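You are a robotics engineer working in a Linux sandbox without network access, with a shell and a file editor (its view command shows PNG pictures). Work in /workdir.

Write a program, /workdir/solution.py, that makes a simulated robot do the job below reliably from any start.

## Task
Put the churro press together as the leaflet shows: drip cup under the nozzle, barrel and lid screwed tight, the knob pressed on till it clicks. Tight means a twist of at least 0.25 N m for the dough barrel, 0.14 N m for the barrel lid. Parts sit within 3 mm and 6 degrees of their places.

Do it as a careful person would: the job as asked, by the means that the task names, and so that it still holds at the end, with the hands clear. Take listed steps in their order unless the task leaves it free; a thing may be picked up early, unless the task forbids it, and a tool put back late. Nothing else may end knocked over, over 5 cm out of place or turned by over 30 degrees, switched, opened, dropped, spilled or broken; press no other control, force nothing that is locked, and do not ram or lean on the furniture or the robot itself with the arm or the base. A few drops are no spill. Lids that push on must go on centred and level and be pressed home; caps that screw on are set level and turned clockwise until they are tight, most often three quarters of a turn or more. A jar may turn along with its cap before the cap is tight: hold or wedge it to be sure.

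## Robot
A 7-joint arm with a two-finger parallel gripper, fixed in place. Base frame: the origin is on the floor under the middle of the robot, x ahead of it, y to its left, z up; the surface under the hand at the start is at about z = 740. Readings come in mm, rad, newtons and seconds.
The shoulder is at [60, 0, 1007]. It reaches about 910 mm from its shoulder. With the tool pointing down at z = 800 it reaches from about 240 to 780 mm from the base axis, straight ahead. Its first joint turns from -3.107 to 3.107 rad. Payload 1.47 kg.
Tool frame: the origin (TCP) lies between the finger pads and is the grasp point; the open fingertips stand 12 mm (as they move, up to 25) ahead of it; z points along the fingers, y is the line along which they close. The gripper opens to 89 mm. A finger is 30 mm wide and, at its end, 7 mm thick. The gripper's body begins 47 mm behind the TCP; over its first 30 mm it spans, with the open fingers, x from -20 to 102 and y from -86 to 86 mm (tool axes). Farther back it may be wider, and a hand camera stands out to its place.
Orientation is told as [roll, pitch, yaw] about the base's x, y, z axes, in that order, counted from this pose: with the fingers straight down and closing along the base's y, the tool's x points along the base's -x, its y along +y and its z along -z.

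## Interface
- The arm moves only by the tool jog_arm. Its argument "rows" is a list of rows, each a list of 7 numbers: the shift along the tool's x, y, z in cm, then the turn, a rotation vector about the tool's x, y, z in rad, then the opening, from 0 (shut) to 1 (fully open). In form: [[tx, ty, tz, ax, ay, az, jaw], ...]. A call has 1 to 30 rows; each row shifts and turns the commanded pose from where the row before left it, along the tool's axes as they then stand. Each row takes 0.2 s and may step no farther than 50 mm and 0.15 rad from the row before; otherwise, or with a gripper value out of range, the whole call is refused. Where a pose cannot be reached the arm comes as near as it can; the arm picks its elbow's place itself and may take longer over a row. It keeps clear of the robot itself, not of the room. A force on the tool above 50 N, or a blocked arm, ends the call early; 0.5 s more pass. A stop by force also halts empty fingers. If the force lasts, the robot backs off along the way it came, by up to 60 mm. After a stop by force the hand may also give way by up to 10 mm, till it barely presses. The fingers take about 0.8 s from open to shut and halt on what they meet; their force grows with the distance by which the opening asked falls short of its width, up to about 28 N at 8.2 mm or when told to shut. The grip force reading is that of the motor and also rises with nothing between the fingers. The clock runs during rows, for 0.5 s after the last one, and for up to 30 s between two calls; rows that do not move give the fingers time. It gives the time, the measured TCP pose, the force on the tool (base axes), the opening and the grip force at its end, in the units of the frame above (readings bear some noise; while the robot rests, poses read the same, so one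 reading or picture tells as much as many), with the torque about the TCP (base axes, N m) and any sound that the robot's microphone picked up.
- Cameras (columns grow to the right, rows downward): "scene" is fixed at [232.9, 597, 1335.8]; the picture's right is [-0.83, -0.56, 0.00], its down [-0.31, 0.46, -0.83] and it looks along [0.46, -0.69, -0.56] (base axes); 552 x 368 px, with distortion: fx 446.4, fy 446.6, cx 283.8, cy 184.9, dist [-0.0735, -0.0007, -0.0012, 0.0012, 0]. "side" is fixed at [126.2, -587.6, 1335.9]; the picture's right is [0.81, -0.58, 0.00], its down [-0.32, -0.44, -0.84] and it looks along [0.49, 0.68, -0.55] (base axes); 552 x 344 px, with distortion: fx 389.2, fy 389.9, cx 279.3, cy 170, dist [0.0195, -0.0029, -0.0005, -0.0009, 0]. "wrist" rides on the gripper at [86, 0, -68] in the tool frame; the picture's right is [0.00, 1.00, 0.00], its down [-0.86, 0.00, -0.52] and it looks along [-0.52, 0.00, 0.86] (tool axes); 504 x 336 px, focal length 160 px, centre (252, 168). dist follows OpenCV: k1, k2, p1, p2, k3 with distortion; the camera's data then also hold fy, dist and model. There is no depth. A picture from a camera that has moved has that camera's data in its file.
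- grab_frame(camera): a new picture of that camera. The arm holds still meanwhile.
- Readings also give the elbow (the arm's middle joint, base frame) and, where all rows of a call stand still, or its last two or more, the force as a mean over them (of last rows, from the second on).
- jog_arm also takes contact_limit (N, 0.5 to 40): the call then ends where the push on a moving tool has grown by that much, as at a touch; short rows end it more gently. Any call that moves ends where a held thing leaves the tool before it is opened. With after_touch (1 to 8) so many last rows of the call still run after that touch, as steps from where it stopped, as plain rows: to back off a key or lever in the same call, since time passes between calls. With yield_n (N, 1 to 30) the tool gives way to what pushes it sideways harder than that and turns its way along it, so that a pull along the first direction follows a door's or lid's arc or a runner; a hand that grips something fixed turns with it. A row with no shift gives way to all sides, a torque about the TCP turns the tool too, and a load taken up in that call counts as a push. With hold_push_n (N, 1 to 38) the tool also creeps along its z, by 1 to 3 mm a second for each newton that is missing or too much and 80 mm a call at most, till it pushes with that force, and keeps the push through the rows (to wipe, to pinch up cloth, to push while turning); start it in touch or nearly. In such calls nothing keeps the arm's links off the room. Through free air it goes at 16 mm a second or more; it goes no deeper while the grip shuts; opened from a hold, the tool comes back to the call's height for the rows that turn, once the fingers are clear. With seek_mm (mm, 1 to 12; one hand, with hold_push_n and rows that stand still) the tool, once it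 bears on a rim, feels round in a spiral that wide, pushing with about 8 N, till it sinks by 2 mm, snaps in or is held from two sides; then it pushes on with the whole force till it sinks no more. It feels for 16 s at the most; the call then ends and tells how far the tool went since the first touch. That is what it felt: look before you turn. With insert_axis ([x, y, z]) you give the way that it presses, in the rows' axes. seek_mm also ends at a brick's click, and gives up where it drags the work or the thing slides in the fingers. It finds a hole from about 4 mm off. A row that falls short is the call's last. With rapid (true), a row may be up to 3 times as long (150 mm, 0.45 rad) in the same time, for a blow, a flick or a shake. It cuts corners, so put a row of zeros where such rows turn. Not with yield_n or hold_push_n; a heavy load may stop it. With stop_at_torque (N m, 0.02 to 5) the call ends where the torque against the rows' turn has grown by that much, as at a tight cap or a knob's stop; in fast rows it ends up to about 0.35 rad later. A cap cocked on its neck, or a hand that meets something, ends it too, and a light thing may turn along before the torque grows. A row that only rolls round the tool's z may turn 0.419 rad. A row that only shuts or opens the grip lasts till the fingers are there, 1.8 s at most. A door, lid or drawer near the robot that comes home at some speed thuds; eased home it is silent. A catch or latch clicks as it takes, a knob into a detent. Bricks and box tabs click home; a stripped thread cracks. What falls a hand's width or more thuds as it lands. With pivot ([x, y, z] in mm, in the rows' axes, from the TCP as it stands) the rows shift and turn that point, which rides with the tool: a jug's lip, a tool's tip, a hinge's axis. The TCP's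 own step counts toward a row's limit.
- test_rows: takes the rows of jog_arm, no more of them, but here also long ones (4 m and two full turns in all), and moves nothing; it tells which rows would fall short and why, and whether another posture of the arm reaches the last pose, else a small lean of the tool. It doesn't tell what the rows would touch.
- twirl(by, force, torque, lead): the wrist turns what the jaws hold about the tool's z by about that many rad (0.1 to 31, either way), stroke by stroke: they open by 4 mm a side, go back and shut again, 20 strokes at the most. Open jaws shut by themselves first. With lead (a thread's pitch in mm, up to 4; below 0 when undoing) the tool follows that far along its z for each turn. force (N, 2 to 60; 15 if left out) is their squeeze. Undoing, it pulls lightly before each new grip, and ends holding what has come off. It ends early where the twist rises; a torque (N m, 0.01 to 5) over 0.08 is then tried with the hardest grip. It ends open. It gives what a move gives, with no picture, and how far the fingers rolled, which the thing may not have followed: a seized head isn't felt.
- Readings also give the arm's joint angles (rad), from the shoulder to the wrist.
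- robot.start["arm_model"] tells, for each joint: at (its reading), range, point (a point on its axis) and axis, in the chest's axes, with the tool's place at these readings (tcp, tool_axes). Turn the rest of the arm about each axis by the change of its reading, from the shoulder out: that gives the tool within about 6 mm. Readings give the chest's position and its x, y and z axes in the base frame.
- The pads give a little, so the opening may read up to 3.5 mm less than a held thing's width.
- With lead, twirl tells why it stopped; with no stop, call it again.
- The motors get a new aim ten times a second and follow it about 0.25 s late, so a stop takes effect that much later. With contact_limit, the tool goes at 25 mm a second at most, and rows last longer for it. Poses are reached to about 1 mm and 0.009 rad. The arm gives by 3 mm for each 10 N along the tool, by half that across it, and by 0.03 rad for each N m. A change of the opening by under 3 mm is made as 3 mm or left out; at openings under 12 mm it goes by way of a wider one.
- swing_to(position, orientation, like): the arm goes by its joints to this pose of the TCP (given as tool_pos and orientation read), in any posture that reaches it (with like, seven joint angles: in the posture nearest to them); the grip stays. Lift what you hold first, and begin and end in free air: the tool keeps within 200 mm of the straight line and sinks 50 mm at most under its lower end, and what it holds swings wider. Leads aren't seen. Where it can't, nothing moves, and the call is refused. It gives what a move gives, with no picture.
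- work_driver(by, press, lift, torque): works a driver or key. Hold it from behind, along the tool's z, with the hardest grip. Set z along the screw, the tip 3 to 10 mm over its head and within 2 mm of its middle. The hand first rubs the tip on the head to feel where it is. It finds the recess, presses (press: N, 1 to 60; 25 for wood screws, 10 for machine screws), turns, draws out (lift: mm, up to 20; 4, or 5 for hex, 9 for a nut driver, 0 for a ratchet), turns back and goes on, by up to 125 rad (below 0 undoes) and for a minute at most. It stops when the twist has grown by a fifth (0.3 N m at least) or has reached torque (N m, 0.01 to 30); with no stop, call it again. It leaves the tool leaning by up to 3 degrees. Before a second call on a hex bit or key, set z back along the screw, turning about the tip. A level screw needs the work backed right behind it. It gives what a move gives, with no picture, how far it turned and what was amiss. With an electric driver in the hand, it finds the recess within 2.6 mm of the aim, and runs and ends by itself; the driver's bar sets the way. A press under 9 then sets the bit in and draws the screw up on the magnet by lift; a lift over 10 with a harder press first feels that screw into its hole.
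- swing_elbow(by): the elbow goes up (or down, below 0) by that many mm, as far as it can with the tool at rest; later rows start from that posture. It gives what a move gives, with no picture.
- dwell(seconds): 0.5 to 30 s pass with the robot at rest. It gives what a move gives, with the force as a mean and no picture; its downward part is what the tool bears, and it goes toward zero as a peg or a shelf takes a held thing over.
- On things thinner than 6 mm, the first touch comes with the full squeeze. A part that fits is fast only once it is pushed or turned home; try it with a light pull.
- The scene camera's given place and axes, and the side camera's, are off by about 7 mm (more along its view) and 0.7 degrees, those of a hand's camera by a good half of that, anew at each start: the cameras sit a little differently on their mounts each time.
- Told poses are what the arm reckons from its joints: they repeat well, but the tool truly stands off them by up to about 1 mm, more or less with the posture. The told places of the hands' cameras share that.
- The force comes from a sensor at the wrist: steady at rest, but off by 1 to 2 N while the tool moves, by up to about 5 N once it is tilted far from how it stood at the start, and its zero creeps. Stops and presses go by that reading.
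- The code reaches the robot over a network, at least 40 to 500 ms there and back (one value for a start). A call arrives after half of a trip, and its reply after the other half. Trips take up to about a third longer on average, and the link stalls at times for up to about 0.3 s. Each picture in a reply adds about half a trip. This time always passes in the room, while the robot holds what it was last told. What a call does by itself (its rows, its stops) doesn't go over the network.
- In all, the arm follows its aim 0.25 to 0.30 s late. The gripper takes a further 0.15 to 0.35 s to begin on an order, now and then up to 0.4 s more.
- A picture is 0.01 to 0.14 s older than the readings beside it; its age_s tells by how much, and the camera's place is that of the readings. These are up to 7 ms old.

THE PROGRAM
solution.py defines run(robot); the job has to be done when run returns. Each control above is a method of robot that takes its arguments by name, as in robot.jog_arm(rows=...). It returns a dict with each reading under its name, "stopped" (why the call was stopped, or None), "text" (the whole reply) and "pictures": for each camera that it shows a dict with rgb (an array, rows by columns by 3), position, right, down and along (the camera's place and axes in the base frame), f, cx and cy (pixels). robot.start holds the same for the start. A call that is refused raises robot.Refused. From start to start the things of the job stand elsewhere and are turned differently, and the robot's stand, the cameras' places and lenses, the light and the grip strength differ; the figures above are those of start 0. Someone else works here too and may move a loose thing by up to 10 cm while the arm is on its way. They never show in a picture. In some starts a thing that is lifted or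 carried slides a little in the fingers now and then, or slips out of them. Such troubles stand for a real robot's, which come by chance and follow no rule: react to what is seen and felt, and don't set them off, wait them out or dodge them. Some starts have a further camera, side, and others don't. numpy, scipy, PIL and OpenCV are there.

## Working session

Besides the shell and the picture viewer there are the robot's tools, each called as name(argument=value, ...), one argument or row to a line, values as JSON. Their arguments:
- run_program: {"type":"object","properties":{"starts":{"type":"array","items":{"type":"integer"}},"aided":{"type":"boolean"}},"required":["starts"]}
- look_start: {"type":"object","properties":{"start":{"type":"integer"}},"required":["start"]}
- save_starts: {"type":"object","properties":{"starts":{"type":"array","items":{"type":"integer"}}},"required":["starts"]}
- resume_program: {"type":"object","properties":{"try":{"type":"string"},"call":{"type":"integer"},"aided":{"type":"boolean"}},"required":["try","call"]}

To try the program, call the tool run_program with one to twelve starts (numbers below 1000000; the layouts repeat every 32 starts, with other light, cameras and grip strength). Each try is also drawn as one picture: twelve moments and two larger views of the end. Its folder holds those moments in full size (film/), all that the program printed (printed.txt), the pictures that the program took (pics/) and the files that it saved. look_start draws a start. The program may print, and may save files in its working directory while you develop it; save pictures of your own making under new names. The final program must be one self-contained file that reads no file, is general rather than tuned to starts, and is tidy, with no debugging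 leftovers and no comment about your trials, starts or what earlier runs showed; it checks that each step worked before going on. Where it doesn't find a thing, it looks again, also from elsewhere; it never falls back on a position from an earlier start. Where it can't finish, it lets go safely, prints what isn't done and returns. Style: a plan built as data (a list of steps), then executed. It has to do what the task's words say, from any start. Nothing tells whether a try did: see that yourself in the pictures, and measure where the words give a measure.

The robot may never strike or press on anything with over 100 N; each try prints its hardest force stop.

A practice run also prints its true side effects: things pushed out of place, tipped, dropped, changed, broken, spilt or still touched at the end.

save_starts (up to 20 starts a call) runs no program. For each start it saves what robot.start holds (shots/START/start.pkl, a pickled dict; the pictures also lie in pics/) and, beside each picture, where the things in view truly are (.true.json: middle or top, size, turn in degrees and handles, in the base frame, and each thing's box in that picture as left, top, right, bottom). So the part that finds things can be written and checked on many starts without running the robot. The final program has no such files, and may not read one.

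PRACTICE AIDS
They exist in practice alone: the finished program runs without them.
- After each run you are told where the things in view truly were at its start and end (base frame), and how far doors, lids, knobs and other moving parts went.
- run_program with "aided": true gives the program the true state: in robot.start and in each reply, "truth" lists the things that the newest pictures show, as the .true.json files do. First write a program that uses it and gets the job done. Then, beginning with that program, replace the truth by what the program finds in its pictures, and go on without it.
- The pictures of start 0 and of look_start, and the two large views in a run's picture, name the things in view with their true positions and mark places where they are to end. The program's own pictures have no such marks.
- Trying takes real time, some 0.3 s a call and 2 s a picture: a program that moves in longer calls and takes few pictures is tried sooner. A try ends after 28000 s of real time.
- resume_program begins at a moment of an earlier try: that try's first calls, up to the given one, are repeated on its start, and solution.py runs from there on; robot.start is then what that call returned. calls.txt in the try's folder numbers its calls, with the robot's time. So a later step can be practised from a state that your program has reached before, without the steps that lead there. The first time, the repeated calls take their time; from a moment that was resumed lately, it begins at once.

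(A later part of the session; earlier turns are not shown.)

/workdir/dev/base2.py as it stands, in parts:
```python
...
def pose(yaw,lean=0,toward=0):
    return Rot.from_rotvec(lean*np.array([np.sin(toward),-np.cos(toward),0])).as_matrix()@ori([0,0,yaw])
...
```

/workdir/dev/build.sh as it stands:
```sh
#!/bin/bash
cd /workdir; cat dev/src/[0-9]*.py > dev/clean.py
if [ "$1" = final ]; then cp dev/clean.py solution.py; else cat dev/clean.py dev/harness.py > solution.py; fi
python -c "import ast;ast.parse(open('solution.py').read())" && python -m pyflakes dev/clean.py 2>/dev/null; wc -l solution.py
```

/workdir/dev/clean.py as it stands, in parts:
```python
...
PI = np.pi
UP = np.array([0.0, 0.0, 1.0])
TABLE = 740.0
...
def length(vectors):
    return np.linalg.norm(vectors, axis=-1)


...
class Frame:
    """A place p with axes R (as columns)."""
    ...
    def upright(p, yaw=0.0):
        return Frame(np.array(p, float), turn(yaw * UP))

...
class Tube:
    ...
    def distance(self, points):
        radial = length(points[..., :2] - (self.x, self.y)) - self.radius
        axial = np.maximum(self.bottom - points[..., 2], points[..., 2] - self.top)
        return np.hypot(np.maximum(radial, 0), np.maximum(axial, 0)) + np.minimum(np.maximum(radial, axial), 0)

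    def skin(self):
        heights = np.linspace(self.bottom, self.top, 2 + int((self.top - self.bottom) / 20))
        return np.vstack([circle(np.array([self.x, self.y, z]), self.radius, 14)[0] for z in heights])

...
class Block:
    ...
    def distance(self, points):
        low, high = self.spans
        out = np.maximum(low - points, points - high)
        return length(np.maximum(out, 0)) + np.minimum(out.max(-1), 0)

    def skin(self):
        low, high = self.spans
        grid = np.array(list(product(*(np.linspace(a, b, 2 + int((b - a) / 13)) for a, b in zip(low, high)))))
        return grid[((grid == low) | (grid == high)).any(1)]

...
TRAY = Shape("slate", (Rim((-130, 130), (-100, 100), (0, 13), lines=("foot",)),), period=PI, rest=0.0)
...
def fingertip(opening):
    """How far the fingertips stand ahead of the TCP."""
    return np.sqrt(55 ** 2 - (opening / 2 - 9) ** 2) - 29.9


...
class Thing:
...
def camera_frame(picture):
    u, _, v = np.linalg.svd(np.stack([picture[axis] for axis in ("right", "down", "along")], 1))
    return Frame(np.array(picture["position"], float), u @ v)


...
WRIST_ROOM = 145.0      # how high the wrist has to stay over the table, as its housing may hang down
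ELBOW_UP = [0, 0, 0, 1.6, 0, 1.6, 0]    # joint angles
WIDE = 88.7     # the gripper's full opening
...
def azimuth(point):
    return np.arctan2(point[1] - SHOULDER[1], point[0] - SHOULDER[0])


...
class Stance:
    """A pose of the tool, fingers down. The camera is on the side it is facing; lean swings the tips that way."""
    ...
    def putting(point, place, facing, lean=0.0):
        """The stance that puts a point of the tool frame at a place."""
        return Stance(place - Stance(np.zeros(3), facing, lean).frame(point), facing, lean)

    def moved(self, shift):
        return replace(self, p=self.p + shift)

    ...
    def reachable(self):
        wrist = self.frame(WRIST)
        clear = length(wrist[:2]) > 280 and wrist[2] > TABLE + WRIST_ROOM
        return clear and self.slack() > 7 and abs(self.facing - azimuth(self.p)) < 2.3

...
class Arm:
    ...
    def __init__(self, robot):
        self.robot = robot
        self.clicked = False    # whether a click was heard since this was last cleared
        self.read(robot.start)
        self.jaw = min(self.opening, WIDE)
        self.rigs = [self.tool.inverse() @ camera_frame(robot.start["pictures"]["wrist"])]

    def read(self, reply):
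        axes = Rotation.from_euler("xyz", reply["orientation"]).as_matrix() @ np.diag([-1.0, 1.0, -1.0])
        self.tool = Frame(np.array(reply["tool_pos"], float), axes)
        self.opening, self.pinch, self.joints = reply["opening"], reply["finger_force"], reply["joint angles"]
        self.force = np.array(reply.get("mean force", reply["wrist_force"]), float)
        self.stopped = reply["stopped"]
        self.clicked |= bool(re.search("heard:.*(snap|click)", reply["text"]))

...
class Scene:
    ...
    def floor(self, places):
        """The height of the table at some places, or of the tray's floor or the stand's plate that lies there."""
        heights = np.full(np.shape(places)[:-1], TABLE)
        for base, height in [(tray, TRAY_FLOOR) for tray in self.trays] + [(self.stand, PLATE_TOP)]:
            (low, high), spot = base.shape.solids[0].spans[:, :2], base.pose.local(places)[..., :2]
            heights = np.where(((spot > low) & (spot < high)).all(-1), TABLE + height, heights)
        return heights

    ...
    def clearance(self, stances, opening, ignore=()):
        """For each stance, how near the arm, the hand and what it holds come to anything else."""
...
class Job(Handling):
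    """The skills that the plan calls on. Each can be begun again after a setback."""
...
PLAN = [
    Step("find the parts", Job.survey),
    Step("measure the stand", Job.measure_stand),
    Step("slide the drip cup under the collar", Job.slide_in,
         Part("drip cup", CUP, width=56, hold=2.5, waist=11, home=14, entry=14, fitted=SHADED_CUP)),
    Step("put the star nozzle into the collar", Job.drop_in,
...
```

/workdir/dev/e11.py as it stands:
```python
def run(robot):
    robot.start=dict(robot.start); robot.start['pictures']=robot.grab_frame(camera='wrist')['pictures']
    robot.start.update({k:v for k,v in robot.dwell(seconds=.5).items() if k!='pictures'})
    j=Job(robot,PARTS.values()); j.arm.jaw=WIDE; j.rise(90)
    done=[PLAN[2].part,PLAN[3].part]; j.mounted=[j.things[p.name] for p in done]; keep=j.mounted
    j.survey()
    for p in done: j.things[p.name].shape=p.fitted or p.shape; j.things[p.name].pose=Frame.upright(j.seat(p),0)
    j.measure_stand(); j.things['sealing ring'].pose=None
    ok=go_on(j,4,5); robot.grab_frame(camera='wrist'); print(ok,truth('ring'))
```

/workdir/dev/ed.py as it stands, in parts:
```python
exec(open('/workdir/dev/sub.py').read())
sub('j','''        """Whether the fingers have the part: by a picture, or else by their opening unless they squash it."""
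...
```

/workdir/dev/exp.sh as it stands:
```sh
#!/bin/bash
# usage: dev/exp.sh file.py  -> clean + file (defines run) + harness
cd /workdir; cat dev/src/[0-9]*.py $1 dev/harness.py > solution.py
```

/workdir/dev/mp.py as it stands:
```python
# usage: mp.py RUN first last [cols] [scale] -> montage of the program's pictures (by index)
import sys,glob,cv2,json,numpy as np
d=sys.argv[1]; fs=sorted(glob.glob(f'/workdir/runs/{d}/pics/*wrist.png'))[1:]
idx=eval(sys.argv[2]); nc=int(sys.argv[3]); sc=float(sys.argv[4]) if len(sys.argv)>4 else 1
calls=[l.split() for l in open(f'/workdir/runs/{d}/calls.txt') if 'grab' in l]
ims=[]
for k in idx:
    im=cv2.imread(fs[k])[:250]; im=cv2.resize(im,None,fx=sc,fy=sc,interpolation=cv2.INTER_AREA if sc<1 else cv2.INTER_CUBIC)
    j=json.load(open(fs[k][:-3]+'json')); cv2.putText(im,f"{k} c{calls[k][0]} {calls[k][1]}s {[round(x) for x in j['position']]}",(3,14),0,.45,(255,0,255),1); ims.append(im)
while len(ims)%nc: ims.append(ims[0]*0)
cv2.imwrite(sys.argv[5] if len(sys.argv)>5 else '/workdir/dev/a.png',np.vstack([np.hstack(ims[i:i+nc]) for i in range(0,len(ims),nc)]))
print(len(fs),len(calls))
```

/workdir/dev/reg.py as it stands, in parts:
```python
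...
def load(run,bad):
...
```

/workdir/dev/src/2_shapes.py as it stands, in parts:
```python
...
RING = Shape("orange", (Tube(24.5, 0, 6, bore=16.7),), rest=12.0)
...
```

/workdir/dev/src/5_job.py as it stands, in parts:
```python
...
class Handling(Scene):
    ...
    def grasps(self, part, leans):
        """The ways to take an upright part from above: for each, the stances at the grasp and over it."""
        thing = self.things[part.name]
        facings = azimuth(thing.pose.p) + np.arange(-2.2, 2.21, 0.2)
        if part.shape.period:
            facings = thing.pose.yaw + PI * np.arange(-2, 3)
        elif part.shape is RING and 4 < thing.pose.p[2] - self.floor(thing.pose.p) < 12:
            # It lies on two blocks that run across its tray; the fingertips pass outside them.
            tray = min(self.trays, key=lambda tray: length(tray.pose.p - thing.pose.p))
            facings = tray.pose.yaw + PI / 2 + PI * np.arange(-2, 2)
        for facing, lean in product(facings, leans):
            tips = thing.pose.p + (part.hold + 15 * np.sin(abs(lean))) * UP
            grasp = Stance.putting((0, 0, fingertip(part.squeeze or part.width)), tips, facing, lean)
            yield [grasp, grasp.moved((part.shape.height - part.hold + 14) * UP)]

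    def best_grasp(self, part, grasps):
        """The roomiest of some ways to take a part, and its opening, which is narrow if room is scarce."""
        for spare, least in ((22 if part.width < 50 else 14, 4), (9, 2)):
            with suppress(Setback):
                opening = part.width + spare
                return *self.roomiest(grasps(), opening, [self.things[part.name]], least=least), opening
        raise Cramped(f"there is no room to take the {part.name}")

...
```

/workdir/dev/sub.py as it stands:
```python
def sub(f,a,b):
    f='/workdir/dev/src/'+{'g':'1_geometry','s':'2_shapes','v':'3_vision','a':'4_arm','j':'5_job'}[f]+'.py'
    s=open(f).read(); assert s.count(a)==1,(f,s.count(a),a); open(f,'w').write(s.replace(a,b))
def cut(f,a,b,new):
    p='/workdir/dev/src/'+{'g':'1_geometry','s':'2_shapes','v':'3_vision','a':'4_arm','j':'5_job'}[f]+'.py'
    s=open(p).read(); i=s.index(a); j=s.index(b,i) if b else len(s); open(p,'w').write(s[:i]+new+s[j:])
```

resume_program(
  try="060_start606",
  call=86,
  aided=true,
)

```text
start 606: the program ran to its end; ended at 337 s after 141 calls; force stops 1, the hardest at 50 N; side effects: none; picture: runs/082_start606/film.png
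truly, at the start (base frame, mm): press stand middle [636.0, -30.0, 787.0], turned -90.0 degrees; drip cup middle [570.0, -225.0, 753.0], turned -90.0 degrees; star nozzle middle [572.0, 261.0, 753.0], turned -90.0 degrees; sealing ring middle [571.0, 174.0, 755.0], turned -90.0 degrees; plunger middle [691.0, 171.0, 827.0], turned -90.0 degrees; cross handle middle [660.0, -270.0, 753.0], turned -90.0 degrees; dough barrel middle [692.0, 256.0, 799.0], turned -90.0 degrees; barrel lid middle [570.0, -312.0, 753.0], turned -90.0 degrees; top knob middle [727.0, -270.0, 756.0], turned -90.0 degrees; grey parts tray middle [632.0, 216.0, 746.0], turned -90.0 degrees
truly, at the end (base frame, mm): press stand middle [636.0, -30.0, 787.0], turned -90.0 degrees; drip cup middle [653.0, -30.0, 763.0], turned -33.0 degrees; star nozzle middle [653.0, -30.0, 809.0], turned -177.0 degrees; sealing ring middle [471.0, 21.0, 743.0], turned 169.0 degrees; plunger middle [692.0, 171.0, 827.0], turned -90.0 degrees; cross handle middle [660.0, -270.0, 753.0], turned -90.0 degrees; dough barrel middle [692.0, 256.0, 799.0], turned -90.0 degrees; barrel lid middle [570.0, -312.0, 753.0], turned -90.0 degrees; top knob middle [727.0, -270.0, 756.0], turned -90.0 degrees; grey parts tray middle [632.0, 216.0, 746.0], turned -90.0 degrees; grey spares tray middle [645.0, -270.0, 746.0], turned -90.0 degrees; churro press leaflet middle [908.0, -58.0, 873.0], turned -93.0 degrees
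0 0 -0.7 37.5 z -0.3 1.0 o 37.5 pinch 3.9 Fz 1.39 False held True 791.0 0
0 0 0 37.5 z -0.5 0.3 o 38.1 pinch 2.9 Fz 0.28 False held True 793.0 0
0 0 0.6 37.5 z -0.5 -0.2 o 37.3 pinch 3.2 Fz 0.93 False held True 792.0 1
0 0 1.2 37.5 z -0.1 0.4 o 37.5 pinch 3.1 Fz 0.85 True held True 793.0 0
0 0 2 37.5 z 0.3 0.6 o 37.5 pinch 3.5 Fz 1.54 False held True 792.0 1
0 0 0.6 41 z -0.3 0.1 o 42.1 pinch 1.9 Fz -0.21 False held True 793.0 0
0 0 1.5 41 z -0.4 -0.3 o 41.6 pinch 1.8 Fz 0.09 False held True 793.0 0
0.06 0 0 37.5 z -0.2 0.1 o 38.3 pinch 2.3 Fz 0.16 False held True 793.0 0
0.12 0 0 37.5 z 0.4 5.2 o 38.1 pinch 1.4 Fz 0.69 True held False 743.0 0
0.12 5 0 37.5 z 0.0 0.5 o 38.3 pinch 3.0 Fz 0.76 False held True 793.0 1
0.12 5 0 41 z 0.3 0.4 o 42.9 pinch 2.1 Fz 0.24 False held False 743.0 0
0.24 6 0 42 z -0.5 0.6 o 41.3 pinch 1.7 Fz 0.48 False held True 791.0 1
0.24 10 0 42 z 0.3 0.0 o 43.2 pinch 1.7 Fz 1.31 False held False 743.0 0
calls 141 pics 27 cpu 1
```

```bash
cd /workdir; grep -B1 "stopped in row" runs/082_start606/log.txt | sed "s/; the commanded pose.*'stops/ stops/" | cut -c1-210; dev/build.sh >/dev/null; cat > dev/plate.py <<'E'
import sys; exec(open('/workdir/dev/clean.py').read())
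class R: 
    start={'orientation':[0,0,0],'tool_pos':[500,0,1000],'opening':88,'finger_force':0,'joint angles':[0]*7,'wrist_force':[0,0,0],'stopped':None,'text':'','pictures':{'wrist':{'position':[0,0,0],'right':[1,0,0],'down':[0,1,0],'along':[0,0,1]}}}
j=Job(R,[s.part for s in PLAN if s.part]); P=PLAN[4].part
j.stand.pose=Frame.upright((653,-30,TABLE),PI); j.trays=[Thing('tray',TRAY,Frame.upright((645,y,TABLE),0)) for y in (210,-274)]
ring=j.things[P.name]; ring.pose=Frame.upright((590,-5,754),0)
for lean in (0,0.06,0.12):
    out=[]
    for f in np.arange(-3.1,3.11,0.2):
        g=Stance.putting((0,0,fingertip(37.5)),ring.pose.p+(0.5+15*np.sin(lean))*UP,f,lean)
        out.append(f"{f:.1f}:{j.clearance([g,g.moved(20*UP)],58,[ring]).min():.0f}{'' if g.reachable() else 'x'}")
    print(lean,' '.join(out))
E
python dev/plate.py; python - <<'E'
import pickle
s=pickle.load(open('/workdir/shots/0/start.pkl','rb')); print([ (x['range']) for x in s['arm_model']['joints']] if 'joints' in s['arm_model'] else s['arm_model'])
E
```

```text
#38 jog_6 {'contact_limit': 5.0} t197.9 [471.4, -20.0, 765.3] [0.0, -0.002, -3.14] F[0.2, 0.3, -0.1] o62.1 g0.1  
#39 jog_1  t199.7 [471.5, -20.2, 765.8] [0.0, 0.0, -3.14] F[0.23, 0.94, 0.85] o37.5 g3.1 stopped in row 1: the held thing left the tool; the commanded pose is now the measured one 
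--
#91 jog_6 {'contact_limit': 5.0} t268.5 [468.4, 20.2, 766.3] [0.007, 0.122, -3.142] F[-0.1, 0.9, -0.2] o62.1 g0.2  
#92 jog_1  t270.2 [470.2, 21.0, 771.1] [0.007, 0.124, -3.14] F[-0.33, 0.9, 0.69] o38.1 g1.4 stopped in row 1: the force on the tool passed its limit at 50 N (the readings are from after the stop) stops so far: 
--
#95 PIC 18
#96 jog_12 {'contact_limit': 5.0} t276.5 [467.0, -19.5, 771.6] [-0.005, 0.12, 3.142] F[-0.1, 0.7, 0.8] o37.3 g0.0 stopped in row 12: the force on the tool changed by as much as was asked stops so far: 1, the ha
--
#117 PIC 22
#118 jog_12 {'contact_limit': 5.0} t305.4 [471.9, -19.6, 771.4] [-0.004, 0.122, -3.142] F[-0.4, 0.9, 0.5] o41.3 g0.0 stopped in row 12: the force on the tool changed by as much as was asked stops so far: 1, the
--
#138 PIC 26
#139 jog_12 {'contact_limit': 5.0} t334.2 [474.5, -19.9, 772.8] [-0.002, 0.242, -3.14] F[-0.4, 0.8, 0.9] o41.3 g0.1 stopped in row 12: the force on the tool changed by as much as was asked stops so far: 1, the 
0 -3.1:7x -2.9:1x -2.7:-8x -2.5:-9x -2.3:-15 -2.1:-15 -1.9:-15 -1.7:-15 -1.5:-15 -1.3:-9 -1.1:-5 -0.9:-5 -0.7:-5 -0.5:-5 -0.3:-5 -0.1:-5 0.1:-5 0.3:-4 0.5:-9 0.7:-13 0.9:-15 1.1:-15 1.3:-15 1.5:-15 1.7:-12 1.9:-9 2.1:-5 2.3:-4x 2.5:7x 2.7:7x 2.9:7x 3.1:7x
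0.06 -3.1:3x -2.9:-3x -2.7:-10x -2.5:-13x -2.3:-15 -2.1:-15 -1.9:-14 -1.7:-13 -1.5:-12 -1.3:-7 -1.1:-4 -0.9:-3 -0.7:-0 -0.5:-0 -0.3:-0 -0.1:-0 0.1:-0 0.3:-0 0.5:-6 0.7:-10 0.9:-13 1.1:-14 1.3:-15 1.5:-15 1.7:-15 1.9:-10 2.1:-4 2.3:-5x 2.5:6x 2.7:7x 2.9:7x 3.1:5x
0.12 -3.1:-0x -2.9:-7x -2.7:-10x -2.5:-15x -2.3:-15 -2.1:-15 -1.9:-13 -1.7:-12 -1.5:-9 -1.3:-5 -1.1:-3 -0.9:-0 -0.7:4 -0.5:4 -0.3:4 -0.1:4 0.1:4 0.3:4 0.5:-2 0.7:-7 0.9:-12 1.1:-13 1.3:-15 1.5:-15 1.7:-15 1.9:-10 2.1:-8 2.3:-4x 2.5:2x 2.7:4x 2.9:4x 3.1:1x
{'at': [-1.61234, -0.87301, 0.8957, 2.17765, 0.64211, 1.59837, 2.22582], 'range': [[-3.05433, 3.05433], [-2.02458, 2.05949], [-3.05433, 3.05433], [-0.05236, 3.15905], [-3.05433, 3.05433], [-1.65806, 3.10669], [-3.05433, 3.05433]], 'point': [[60.0, 0.0, 0.0], [60.0, 0.0, 0.0], [69.3, 224.3, 188.2], [109.4, 201.6, 213.4], [353.7, -40.4, 284.7], [353.7, -40.4, 284.7], [400.0, -100.6, 187.7]], 'axis': [[0.0, 0.0, 1.0], [0.9991, -0.0415, 0.0], [0.0318, 0.7657, 0.6425], [0.6453, 0.4751, -0.5982], [0.6088, -0.7929, 0.027], [0.7931, 0.609, 0.0005], [0.0, 0.0008, -1.0]], 'slides': [False, False, False, False, False, False, False], 'tcp': [400.0, -100.5, 37.9], 'tool_axes': [[-1.0, 0.0001, 0.0], [0.0001, 1.0, 0.0008], [0.0, 0.0008, -1.0]]}
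```

```bash
cd /workdir; cat > dev/plate2.py <<'E'
import sys; src=open('/workdir/dev/clean.py').read(); lim=float(sys.argv[1]); leans=eval(sys.argv[2]); exec(src.replace('azimuth(self.p)) < 2.3',f'azimuth(self.p)) < {lim}'))
class R: 
    start={'orientation':[0,0,0],'tool_pos':[500,0,1000],'opening':88,'finger_force':0,'joint angles':[0]*7,'wrist_force':[0,0,0],'stopped':None,'text':'','pictures':{'wrist':{'position':[0,0,0],'right':[1,0,0],'down':[0,1,0],'along':[0,0,1]}}}
j=Job(R,[s.part for s in PLAN if s.part]); P=PLAN[4].part; ring=j.things[P.name]; rng=np.random.default_rng(0)
res={'plate':[],'table':[]}
while min(len(v) for v in res.values())<45:
    j.stand.pose=Frame.upright((665,-30,TABLE),rng.choice([PI,PI,rng.uniform(-PI,PI)])); j.trays=[Thing('tray',TRAY,Frame.upright((645,y,TABLE),0)) for y in (210,-274)]
    p=j.stand.pose.p+rng.uniform(-140,140,3)*(1,1,0); p[2]=j.floor(p); ring.pose=Frame.upright(p,0)
    kind='plate' if p[2]>750 else 'table'
    if len(res[kind])>=45 or length(p[:2]-j.stand.pose.p[:2])>140 or min(t.distance(ring.skin()).min() for t in [j.stand,*j.trays])<0.5 or length(p[:2]-j.stand.pose.p[:2])<53: continue
    best=-99
    for f,lean in product(azimuth(p)+np.linspace(-lim+.02,lim-.02,31),leans):
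        g=Stance.putting((-40*lean,0,fingertip(37.5)),p+(15-40*abs(lean))*abs(lean)*UP,f,lean); st=[g,g.moved(20*UP)]
        if all(s.reachable() for s in st): best=max(best,j.clearance(st,58,[ring]).min())
    res[kind].append(best)
print(lim,leans,{k:round(np.mean(np.array(v)>=2),2) for k,v in res.items()})
E
(python dev/plate2.py 2.3 '(0,)'; python dev/plate2.py 2.3 '(0,0.12,-0.12)') & (python dev/plate2.py 2.75 '(0,)'; python dev/plate2.py 2.75 '(0,0.12,-0.12)'); wait
```

```text
2.75 (0,) {'plate': np.float64(0.71), 'table': np.float64(0.8)}
2.3 (0,) {'plate': np.float64(0.6), 'table': np.float64(0.8)}
2.3 (0, 0.12, -0.12) {'plate': np.float64(0.93), 'table': np.float64(0.98)}
2.75 (0, 0.12, -0.12) {'plate': np.float64(0.93), 'table': np.float64(0.98)}
```

```bash
cd /workdir; python - <<'E'
exec(open('dev/sub.py').read())
cut('j',"        facings = azimuth(thing.pose.p) + np.arange(-2.2, 2.21, 0.2)","    def best_grasp(",'''        facings, hold, corner = azimuth(thing.pose.p) + np.arange(-2.2, 2.21, 0.2), part.hold, 0.0
        if part.shape.period:
            facings = thing.pose.yaw + PI * np.arange(-2, 3)
        elif part.shape is RING and 4 < thing.pose.p[2] - self.floor(thing.pose.p) < 12:
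            # It lies on two blocks that run across its tray; the fingertips pass outside them.
            tray = min(self.trays, key=lambda tray: length(tray.pose.p - thing.pose.p))
            facings = tray.pose.yaw + PI / 2 + PI * np.arange(-2, 2)
        elif part.shape is RING:
            # Lying flat, it would roll under fingers that lean much; it is taken toward their lower corners.
            leans, hold, corner = (0.0, 0.12, -0.12), 0.0, 5.0
        for facing, lean in product(facings, leans):
            tips = thing.pose.p + (hold + (15 - corner) * np.sin(abs(lean))) * UP
            pads = (-corner * np.sign(lean), 0, fingertip(part.squeeze or part.width))
            grasp = Stance.putting(pads, tips, facing, lean)
            yield [grasp, grasp.moved((part.shape.height - part.hold + 14) * UP)]

''')
E
dev/exp.sh dev/e11.py; awk 'length>120' dev/src/*.py
```

```text
(no output)
```

resume_program(
  try="079_start815",
  call=96,
  aided=true,
)

```text
start 815: the program ran to its end; ended at 1815 s after 985 calls; force stops 0; side effects: none; picture: runs/083_start815/film.png
truly, at the start (base frame, mm): press stand middle [635.0, -30.0, 787.0], turned -90.0 degrees; drip cup middle [565.0, -230.0, 753.0], turned -89.0 degrees; star nozzle middle [585.0, 255.0, 753.0], turned -90.0 degrees; sealing ring middle [585.0, 168.0, 755.0], turned -90.0 degrees; plunger middle [705.0, 165.0, 827.0], turned -90.0 degrees; cross handle middle [656.0, -273.0, 753.0], turned -89.0 degrees; dough barrel middle [705.0, 250.0, 799.0], turned -90.0 degrees; barrel lid middle [566.0, -317.0, 753.0], turned -89.0 degrees; top knob middle [723.0, -272.0, 756.0], turned -89.0 degrees; grey parts tray middle [645.0, 210.0, 746.0], turned -90.0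 degrees
truly, at the end (base frame, mm): press stand middle [635.0, -30.0, 787.0], turned -90.0 degrees; drip cup middle [653.0, -30.0, 763.0], turned -35.0 degrees; star nozzle middle [653.0, -30.0, 809.0], turned -152.0 degrees; sealing ring middle [591.0, -5.0, 757.0], turned -67.0 degrees; plunger middle [705.0, 165.0, 827.0], turned -90.0 degrees; cross handle middle [656.0, -273.0, 753.0], turned -89.0 degrees; dough barrel middle [705.0, 250.0, 799.0], turned -90.0 degrees; barrel lid middle [566.0, -317.0, 753.0], turned -89.0 degrees; top knob middle [723.0, -272.0, 756.0], turned -89.0 degrees; grey parts tray middle [645.0, 210.0, 746.0], turned -90.0 degrees; grey spares tray middle [641.0, -274.0, 746.0], turned -89.0 degrees; churro press leaflet middle [908.0, -53.0, 873.0], turned -86.0 degrees
While trying to lay the sealing ring on the nozzle: the arm was stopped: stopped in row 3: the held thing left the tool; the commanded pose is now the measured one
While trying to lay the sealing ring on the nozzle: the sealing ring can't be taken upright
While trying to lay the sealing ring on the nozzle: the sealing ring can't be taken upright
While trying to lay the sealing ring on the nozzle: the sealing ring can't be taken upright
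While trying to lay the sealing ring on the nozzle: the sealing ring can't be taken upright
While trying to lay the sealing ring on the nozzle: the sealing ring can't be taken upright
gave up lay the sealing ring on the nozzle
False ([591.0, -5.0, 757.0], 180)
calls 985 pics 323 cpu 413
```

```bash
cd /workdir; n=$(grep -n "== take sealing" runs/083_start815/log.txt | head -1 | cut -d: -f1); tail -n +$((n-2)) runs/083_start815/log.txt | grep -v "confirm \(press\|plunger\|dough\|cross\|barrel\|top\)" | sed "s/\['stops so far.*//; s/; the commanded pose.*//" | cut -c1-200 | awk 'NR<16 || !/^#/' | head -60
```

```text
#34 PIC 12
     study sealing ring ok 0.52/0.53 [589.4  -5.1 753.8] y0.0 tilt0.0 d[ 1.  -0.2 -0.6] err[-0.6 -0.1 -0.2] true[590.0, -5.0, 757.0] y-67 tilt180
== take sealing ring
!!!! SETBACK there is no room for the hand
#35 jog_9  t235.9 [505.9, 5.7, 840.7] [-0.002, 0.059, -2.202] F[0.5, -0.1, 0.2] o88.9 g0.0  
#36 jog_9  t238.4 [591.2, -4.9, 839.9] [0.002, 0.122, 3.133] F[0.3, 0.0, 0.2] o88.9 g0.1  
#37 jog_2  t239.4 [591.2, -5.1, 800.2] [-0.004, 0.119, 3.133] F[0.5, -0.2, 0.1] o58.0 g0.1  
#38 PIC 13
     confirm sealing ring FAILED 0.26/0.00 [589.4  -5.1 753.8] y0.0 tilt0.0 d[0. 0. 0.] err[-0.6 -0.1 -0.2] true[590.0, -5.0, 757.0] y-67 tilt180
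#39 jog_7  t241.8 [591.7, -5.3, 870.3] [-0.004, 0.12, 3.133] F[0.3, -0.1, 0.2] o58.0 g0.0  
!!!! SETBACK there is no room for the hand
#40 jog_3  t244.5 [591.1, -4.6, 945.3] [0.003, 0.122, 3.133] F[0.1, 0.0, 0.4] o58.0 g0.0  
#41 PIC 14
     confirm sealing ring ok 0.46/0.58 [589.3  -5.3 754.1] y0.0 tilt0.0 d[-0.1 -0.2  0.3] err[-0.7 -0.3  0.1] true[590.0, -5.0, 757.0] y-67 tilt180
!!!! SETBACK there is no room for the hand
     confirm sealing ring FAILED 0.20/0.00 [589.3  -5.3 754.1] y0.0 tilt0.0 d[0. 0. 0.] err[-0.7 -0.3  0.1] true[590.0, -5.0, 757.0] y-67 tilt180
!!!! SETBACK there is no room for the hand
     confirm sealing ring ok 0.51/0.53 [589.1  -4.8 754. ] y0.0 tilt0.0 d[-0.2  0.5 -0.1] err[-0.9  0.2  0. ] true[590.0, -5.0, 757.0] y-67 tilt180
!!!! SETBACK there is no room for the hand
     confirm sealing ring FAILED 0.39/0.00 [589.1  -4.8 754. ] y0.0 tilt0.0 d[0. 0. 0.] err[-0.9  0.2  0. ] true[590.0, -5.0, 757.0] y-67 tilt180
== examine sealing ring
     study sealing ring ok 0.52/0.49 [589.1  -5.3 753.3] y-0.0 tilt0.0 d[ 0.1 -0.5 -0.7] err[-0.9 -0.3 -0.7] true[590.0, -5.0, 757.0] y-67 tilt180
== take sealing ring
!!!! SETBACK there is no room for the hand
     confirm sealing ring ok 0.46/0.59 [588.8  -5.5 753.5] y-0.0 tilt0.0 d[-0.3 -0.1  0.2] err[-1.2 -0.5 -0.5] true[590.0, -5.0, 757.0] y-67 tilt180
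!!!! SETBACK there is no room for the hand
     confirm sealing ring FAILED 0.20/0.00 [588.8  -5.5 753.5] y-0.0 tilt0.0 d[0. 0. 0.] err[-1.2 -0.5 -0.5] true[590.0, -5.0, 757.0] y-67 tilt180
!!!! SETBACK there is no room for the hand
     confirm sealing ring ok 0.49/0.55 [589.   -4.8 753.3] y-0.0 tilt0.0 d[ 0.1  0.7 -0.2] err[-1.   0.2 -0.7] true[590.0, -5.0, 757.0] y-67 tilt180
!!!! SETBACK there is no room for the hand
     confirm sealing ring FAILED 0.16/0.00 [589.   -4.8 753.3] y-0.0 tilt0.0 d[0. 0. 0.] err[-1.   0.2 -0.7] true[590.0, -5.0, 757.0] y-67 tilt180
!!!! SETBACK there is no room for the hand
     confirm sealing ring ok 0.47/0.57 [588.8  -5.2 753.2] y-0.0 tilt0.0 d[-0.2 -0.4 -0.1] err[-1.2 -0.2 -0.8] true[590.0, -5.0, 757.0] y-67 tilt180
!!!! SETBACK there is no room for the hand
     confirm sealing ring FAILED 0.17/0.00 [588.8  -5.2 753.2] y-0.0 tilt0.0 d[0. 0. 0.] err[-1.2 -0.2 -0.8] true[590.0, -5.0, 757.0] y-67 tilt180
== examine sealing ring
     study sealing ring ok 0.52/0.49 [589.4  -5.3 753.3] y-0.0 tilt0.0 d[ 0.6 -0.1  0.1] err[-0.6 -0.3 -0.7] true[590.0, -5.0, 757.0] y-67 tilt180
== take sealing ring
!!!! SETBACK there is no room for the hand
     confirm sealing ring ok 0.49/0.58 [588.8  -4.9 753.3] y-0.0 tilt0.0 d[-0.6  0.4 -0. ] err[-1.2  0.1 -0.7] true[590.0, -5.0, 757.0] y-67 tilt180
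!!!! SETBACK there is no room for the hand
     confirm sealing ring FAILED 0.35/0.00 [588.8  -4.9 753.3] y-0.0 tilt0.0 d[0. 0. 0.] err[-1.2  0.1 -0.7] true[590.0, -5.0, 757.0] y-67 tilt180
!!!! SETBACK there is no room for the hand
     confirm sealing ring ok 0.46/0.58 [588.8  -5.2 753.4] y-0.0 tilt0.0 d[ 0.1 -0.3  0.1] err[-1.2 -0.2 -0.6] true[590.0, -5.0, 757.0] y-67 tilt180
!!!! SETBACK there is no room for the hand
     confirm sealing ring FAILED 0.20/0.00 [588.8  -5.2 753.4] y-0.0 tilt0.0 d[0. 0. 0.] err[-1.2 -0.2 -0.6] true[590.0, -5.0, 757.0] y-67 tilt180
!!!! SETBACK there is no room for the hand
     confirm sealing ring ok 0.51/0.58 [589.1  -4.9 753.8] y-0.0 tilt0.0 d[0.3 0.3 0.4] err[-0.9  0.1 -0.2] true[590.0, -5.0, 757.0] y-67 tilt180
!!!! SETBACK there is no room for the hand
     confirm sealing ring FAILED 0.28/0.00 [589.1  -4.9 753.8] y-0.0 tilt0.0 d[0. 0. 0.] err[-0.9  0.1 -0.2] true[590.0, -5.0, 757.0] y-67 tilt180
== examine sealing ring
     study sealing ring ok 0.52/0.48 [588.9  -5.3 752.8] y-0.0 tilt0.0 d[-0.2 -0.3 -1. ] err[-1.1 -0.3 -1.2] true[590.0, -5.0, 757.0] y-67 tilt180
== take sealing ring
!!!! SETBACK there is no room for the hand
     confirm sealing ring ok 0.41/0.61 [588.6  -5.3 753.2] y-0.0 tilt0.0 d[-0.4 -0.   0.4] err[-1.4 -0.3 -0.8] true[590.0, -5.0, 757.0] y-67 tilt180
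!!!! SETBACK there is no room for the hand
     confirm sealing ring FAILED 0.21/0.00 [588.6  -5.3 753.2] y-0.0 tilt0.0 d[0. 0. 0.] err[-1.4 -0.3 -0.8] true[590.0, -5.0, 757.0] y-67 tilt180
!!!! SETBACK there is no room for the hand
     confirm sealing ring ok 0.43/0.58 [588.7  -5.2 753.3] y-0.0 tilt0.0 d[0.1 0.1 0.1] err[-1.3 -0.2 -0.7] true[590.0, -5.0, 757.0] y-67 tilt180
!!!! SETBACK there is no room for the hand
```

```bash
cd /workdir; grep -B14 -A6 "held thing left" runs/083_start815/log.txt | grep -v "confirm \(press\|plunger\|dough\|cross\|barrel\|top\)" | sed "s/; the commanded pose.*//" | cut -c1-200 | head -40; python dev/mp.py 083_start815 '[13,14]' 2 1.2
```

```text
!!!! SETBACK there is no room for the hand
#131 jog_3  t392.6 [590.8, -4.8, 945.6] [0.007, 0.117, 3.131] F[0.4, -0.2, 0.2] o58.0 g0.0  
#132 PIC 43
     confirm sealing ring ok 0.48/0.56 [588.6  -5.  753.4] y-0.0 tilt0.0 d[-0.1  0.3  0.1] err[-1.4  0.  -0.6] true[590.0, -5.0, 757.0] y-67 tilt180
!!!! SETBACK there is no room for the hand
#133 jog_3  t395.7 [525.6, 21.9, 944.6] [-0.004, 0.124, 3.131] F[0.4, -0.1, 0.3] o57.7 g0.1  
#134 jog_5  t397.4 [525.2, 20.6, 800.3] [-0.002, 0.117, 3.131] F[-0.1, -0.5, 0.2] o57.7 g0.2  
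#135 jog_3  t398.7 [591.8, -4.6, 800.1] [0.004, 0.124, 3.133] F[0.5, -0.1, 0.1] o58.0 g0.1  
#136 PIC 44
     confirm sealing ring ok 0.37/0.46 [588.9  -5.3 753.4] y-0.0 tilt0.0 d[ 0.4 -0.4 -0. ] err[-1.1 -0.3 -0.6] true[590.0, -5.0, 757.0] y-67 tilt180
#137 jog_2  t400.0 [592.2, -5.2, 800.1] [0.004, 0.124, 3.133] F[0.2, 0.1, 0.5] o57.7 g0.1  
#138 jog_6 {'contact_limit': 5.0} t401.9 [591.6, -5.4, 780.4] [0.004, 0.124, 3.133] F[0.1, 0.0, 0.4] o58.0 g0.1  
#139 jog_1  t404.1 [593.0, -5.4, 785.4] [0.0, 0.124, 3.129] F[-1.35, -0.08, 5.99] o38.7 g6.3  
#140 jog_4  t405.1 [591.8, -5.1, 802.0] [0.0, 0.124, 3.131] F[0.2, 0.2, 0.5] o36.9 g0.0 stopped in row 3: the held thing left the tool
!!!! SETBACK the arm was stopped: stopped in row 3: the held thing left the tool
== recover sealing ring
#141 PIC 45
     confirm sealing ring FAILED 0.01/0.11 0.02/0.17 0.01/0.10 0.01/0.04 0.00/0.00 0.02/0.12 [588.   -5.2 770.2] y-0.4 tilt0.1 d[0. 0. 0.] err[-3.  -0.2 16.2] true[591.0, -5.0, 757.0] y-67 tilt180
#142 jog_1  t406.9 [591.7, -5.2, 801.7] [0.0, 0.122, 3.131] F[0.24, 0.02, 0.39] o50.7 g0.1  
#143 jog_4  t408.4 [591.7, -5.0, 831.7] [0.0, 0.122, 3.131] F[0.2, 0.1, 0.4] o50.7 g0.0  
== measure_stand 
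323 350
```

View /workdir/dev/a.png

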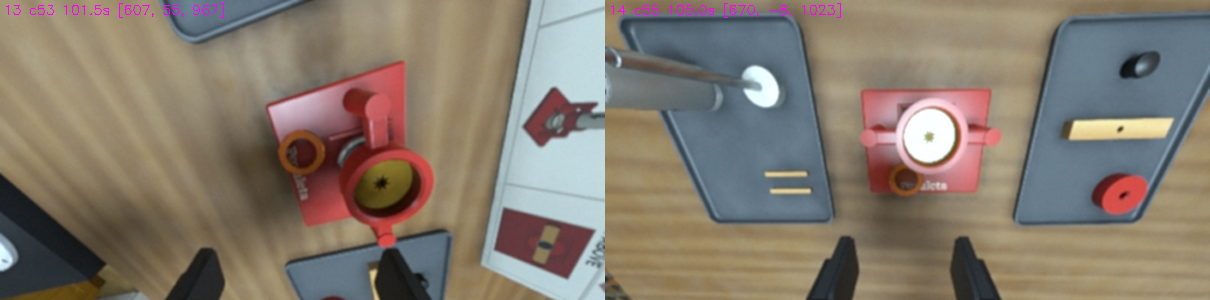

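```bash
cd /workdir && md5sum solution.py dev/final_078.py && ls dev && diff -r dev/src_078 dev/src; wc -l dev/src/*
```

```text
eb78645b23e947b7fedbb856d2ad6cb5  solution.py
16cf470f333d0de32b7ba5c24b959ebb  dev/final_078.py
a.png
b.png
base.py
base2.py
both.py
build.sh
c.png
cal.json
cams.pkl
cams.py
cams2.py
clean.py
col.py
cols.py
cup.py
e1.py
e10.json
e10.py
e11.py
e12.py
e13.json
e13.py
e2.py
e3.py
e4.py
e5.py
e6.json
e6.py
e7.py
e8.py
e9.json
e9.py
ed.py
exp.sh
fallen.py
false0.pkl
false1.pkl
final_054.py
final_061.py
final_078.py
g1.py
geo.py
grip.py
harness.py
insp.py
judge.py
lay.py
leaf.png
len.py
lg.sh
lib.py
m0.txt
m1.txt
m2.txt
m_scene.png
m_side.png
m_wrist.png
mock.py
mont.py
mp.py
perch.py
perch2.py
plate.py
plate2.py
r512.py
r512b.py
reg.py
reg0.pkl
reg1.pkl
reg2.py
reg3.py
res.py
sh.py
slides.py
sm.sh
src
src_028
src_037
src_054
src_060
src_078
sub.py
surv.py
t.py
t1.py
t2.py
t3.py
top.py
top2.py
var0.pkl
var1.pkl
diff -r dev/src_078/2_shapes.py dev/src/2_shapes.py
66c66
< TRAY_FLOOR, TRAY_GREY = 4.0, (108, 111, 114)
---
> PLATE_TOP, TRAY_FLOOR, TRAY_GREY = 14.0, 4.0, (108, 111, 114)
diff -r dev/src_078/5_job.py dev/src/5_job.py
66c66
<         for base, height in [(tray, TRAY_FLOOR) for tray in self.trays] + [(self.stand, STAND.solids[0].top)]:
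---
>         for base, height in [(tray, TRAY_FLOOR) for tray in self.trays] + [(self.stand, PLATE_TOP)]:
258,259c258,259
<         bottom = thing.skin()[:, 2].min()
<         gap = min((self.floor(thing.middle) - bottom, TABLE + thing.shape.rest - bottom), key=abs)
---
>         gap = self.floor(thing.middle) - thing.skin()[:, 2].min()
>         gap = min((gap, gap + thing.shape.rest - TRAY_FLOOR), key=abs)
307c307
<         facings = azimuth(thing.pose.p) + np.arange(-2.2, 2.21, 0.2)
---
>         facings, hold, corner = azimuth(thing.pose.p) + np.arange(-2.2, 2.21, 0.2), part.hold, 0.0
310c310
<         elif part.shape is RING and abs(thing.pose.p[2] - TABLE - RING.rest) < 4:
---
>         elif part.shape is RING and 4 < thing.pose.p[2] - self.floor(thing.pose.p) < 12:
313a314,316
>         elif part.shape is RING:
>             # Lying flat, it would roll under fingers that lean much; it is taken toward their lower corners.
>             leans, hold, corner = (0.0, 0.12, -0.12), 0.0, 5.0
315,316c318,320
<             tips = thing.pose.p + (part.hold + 15 * np.sin(abs(lean))) * UP
<             grasp = Stance.putting((0, 0, fingertip(part.squeeze or part.width)), tips, facing, lean)
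---
>             tips = thing.pose.p + (hold + (15 - corner) * np.sin(abs(lean))) * UP
>             pads = (-corner * np.sign(lean), 0, fingertip(part.squeeze or part.width))
>             grasp = Stance.putting(pads, tips, facing, lean)
  268 dev/src/1_geometry.py
  135 dev/src/2_shapes.py
  303 dev/src/3_vision.py
  190 dev/src/4_arm.py
 1025 dev/src/5_job.py
 1921 total
```

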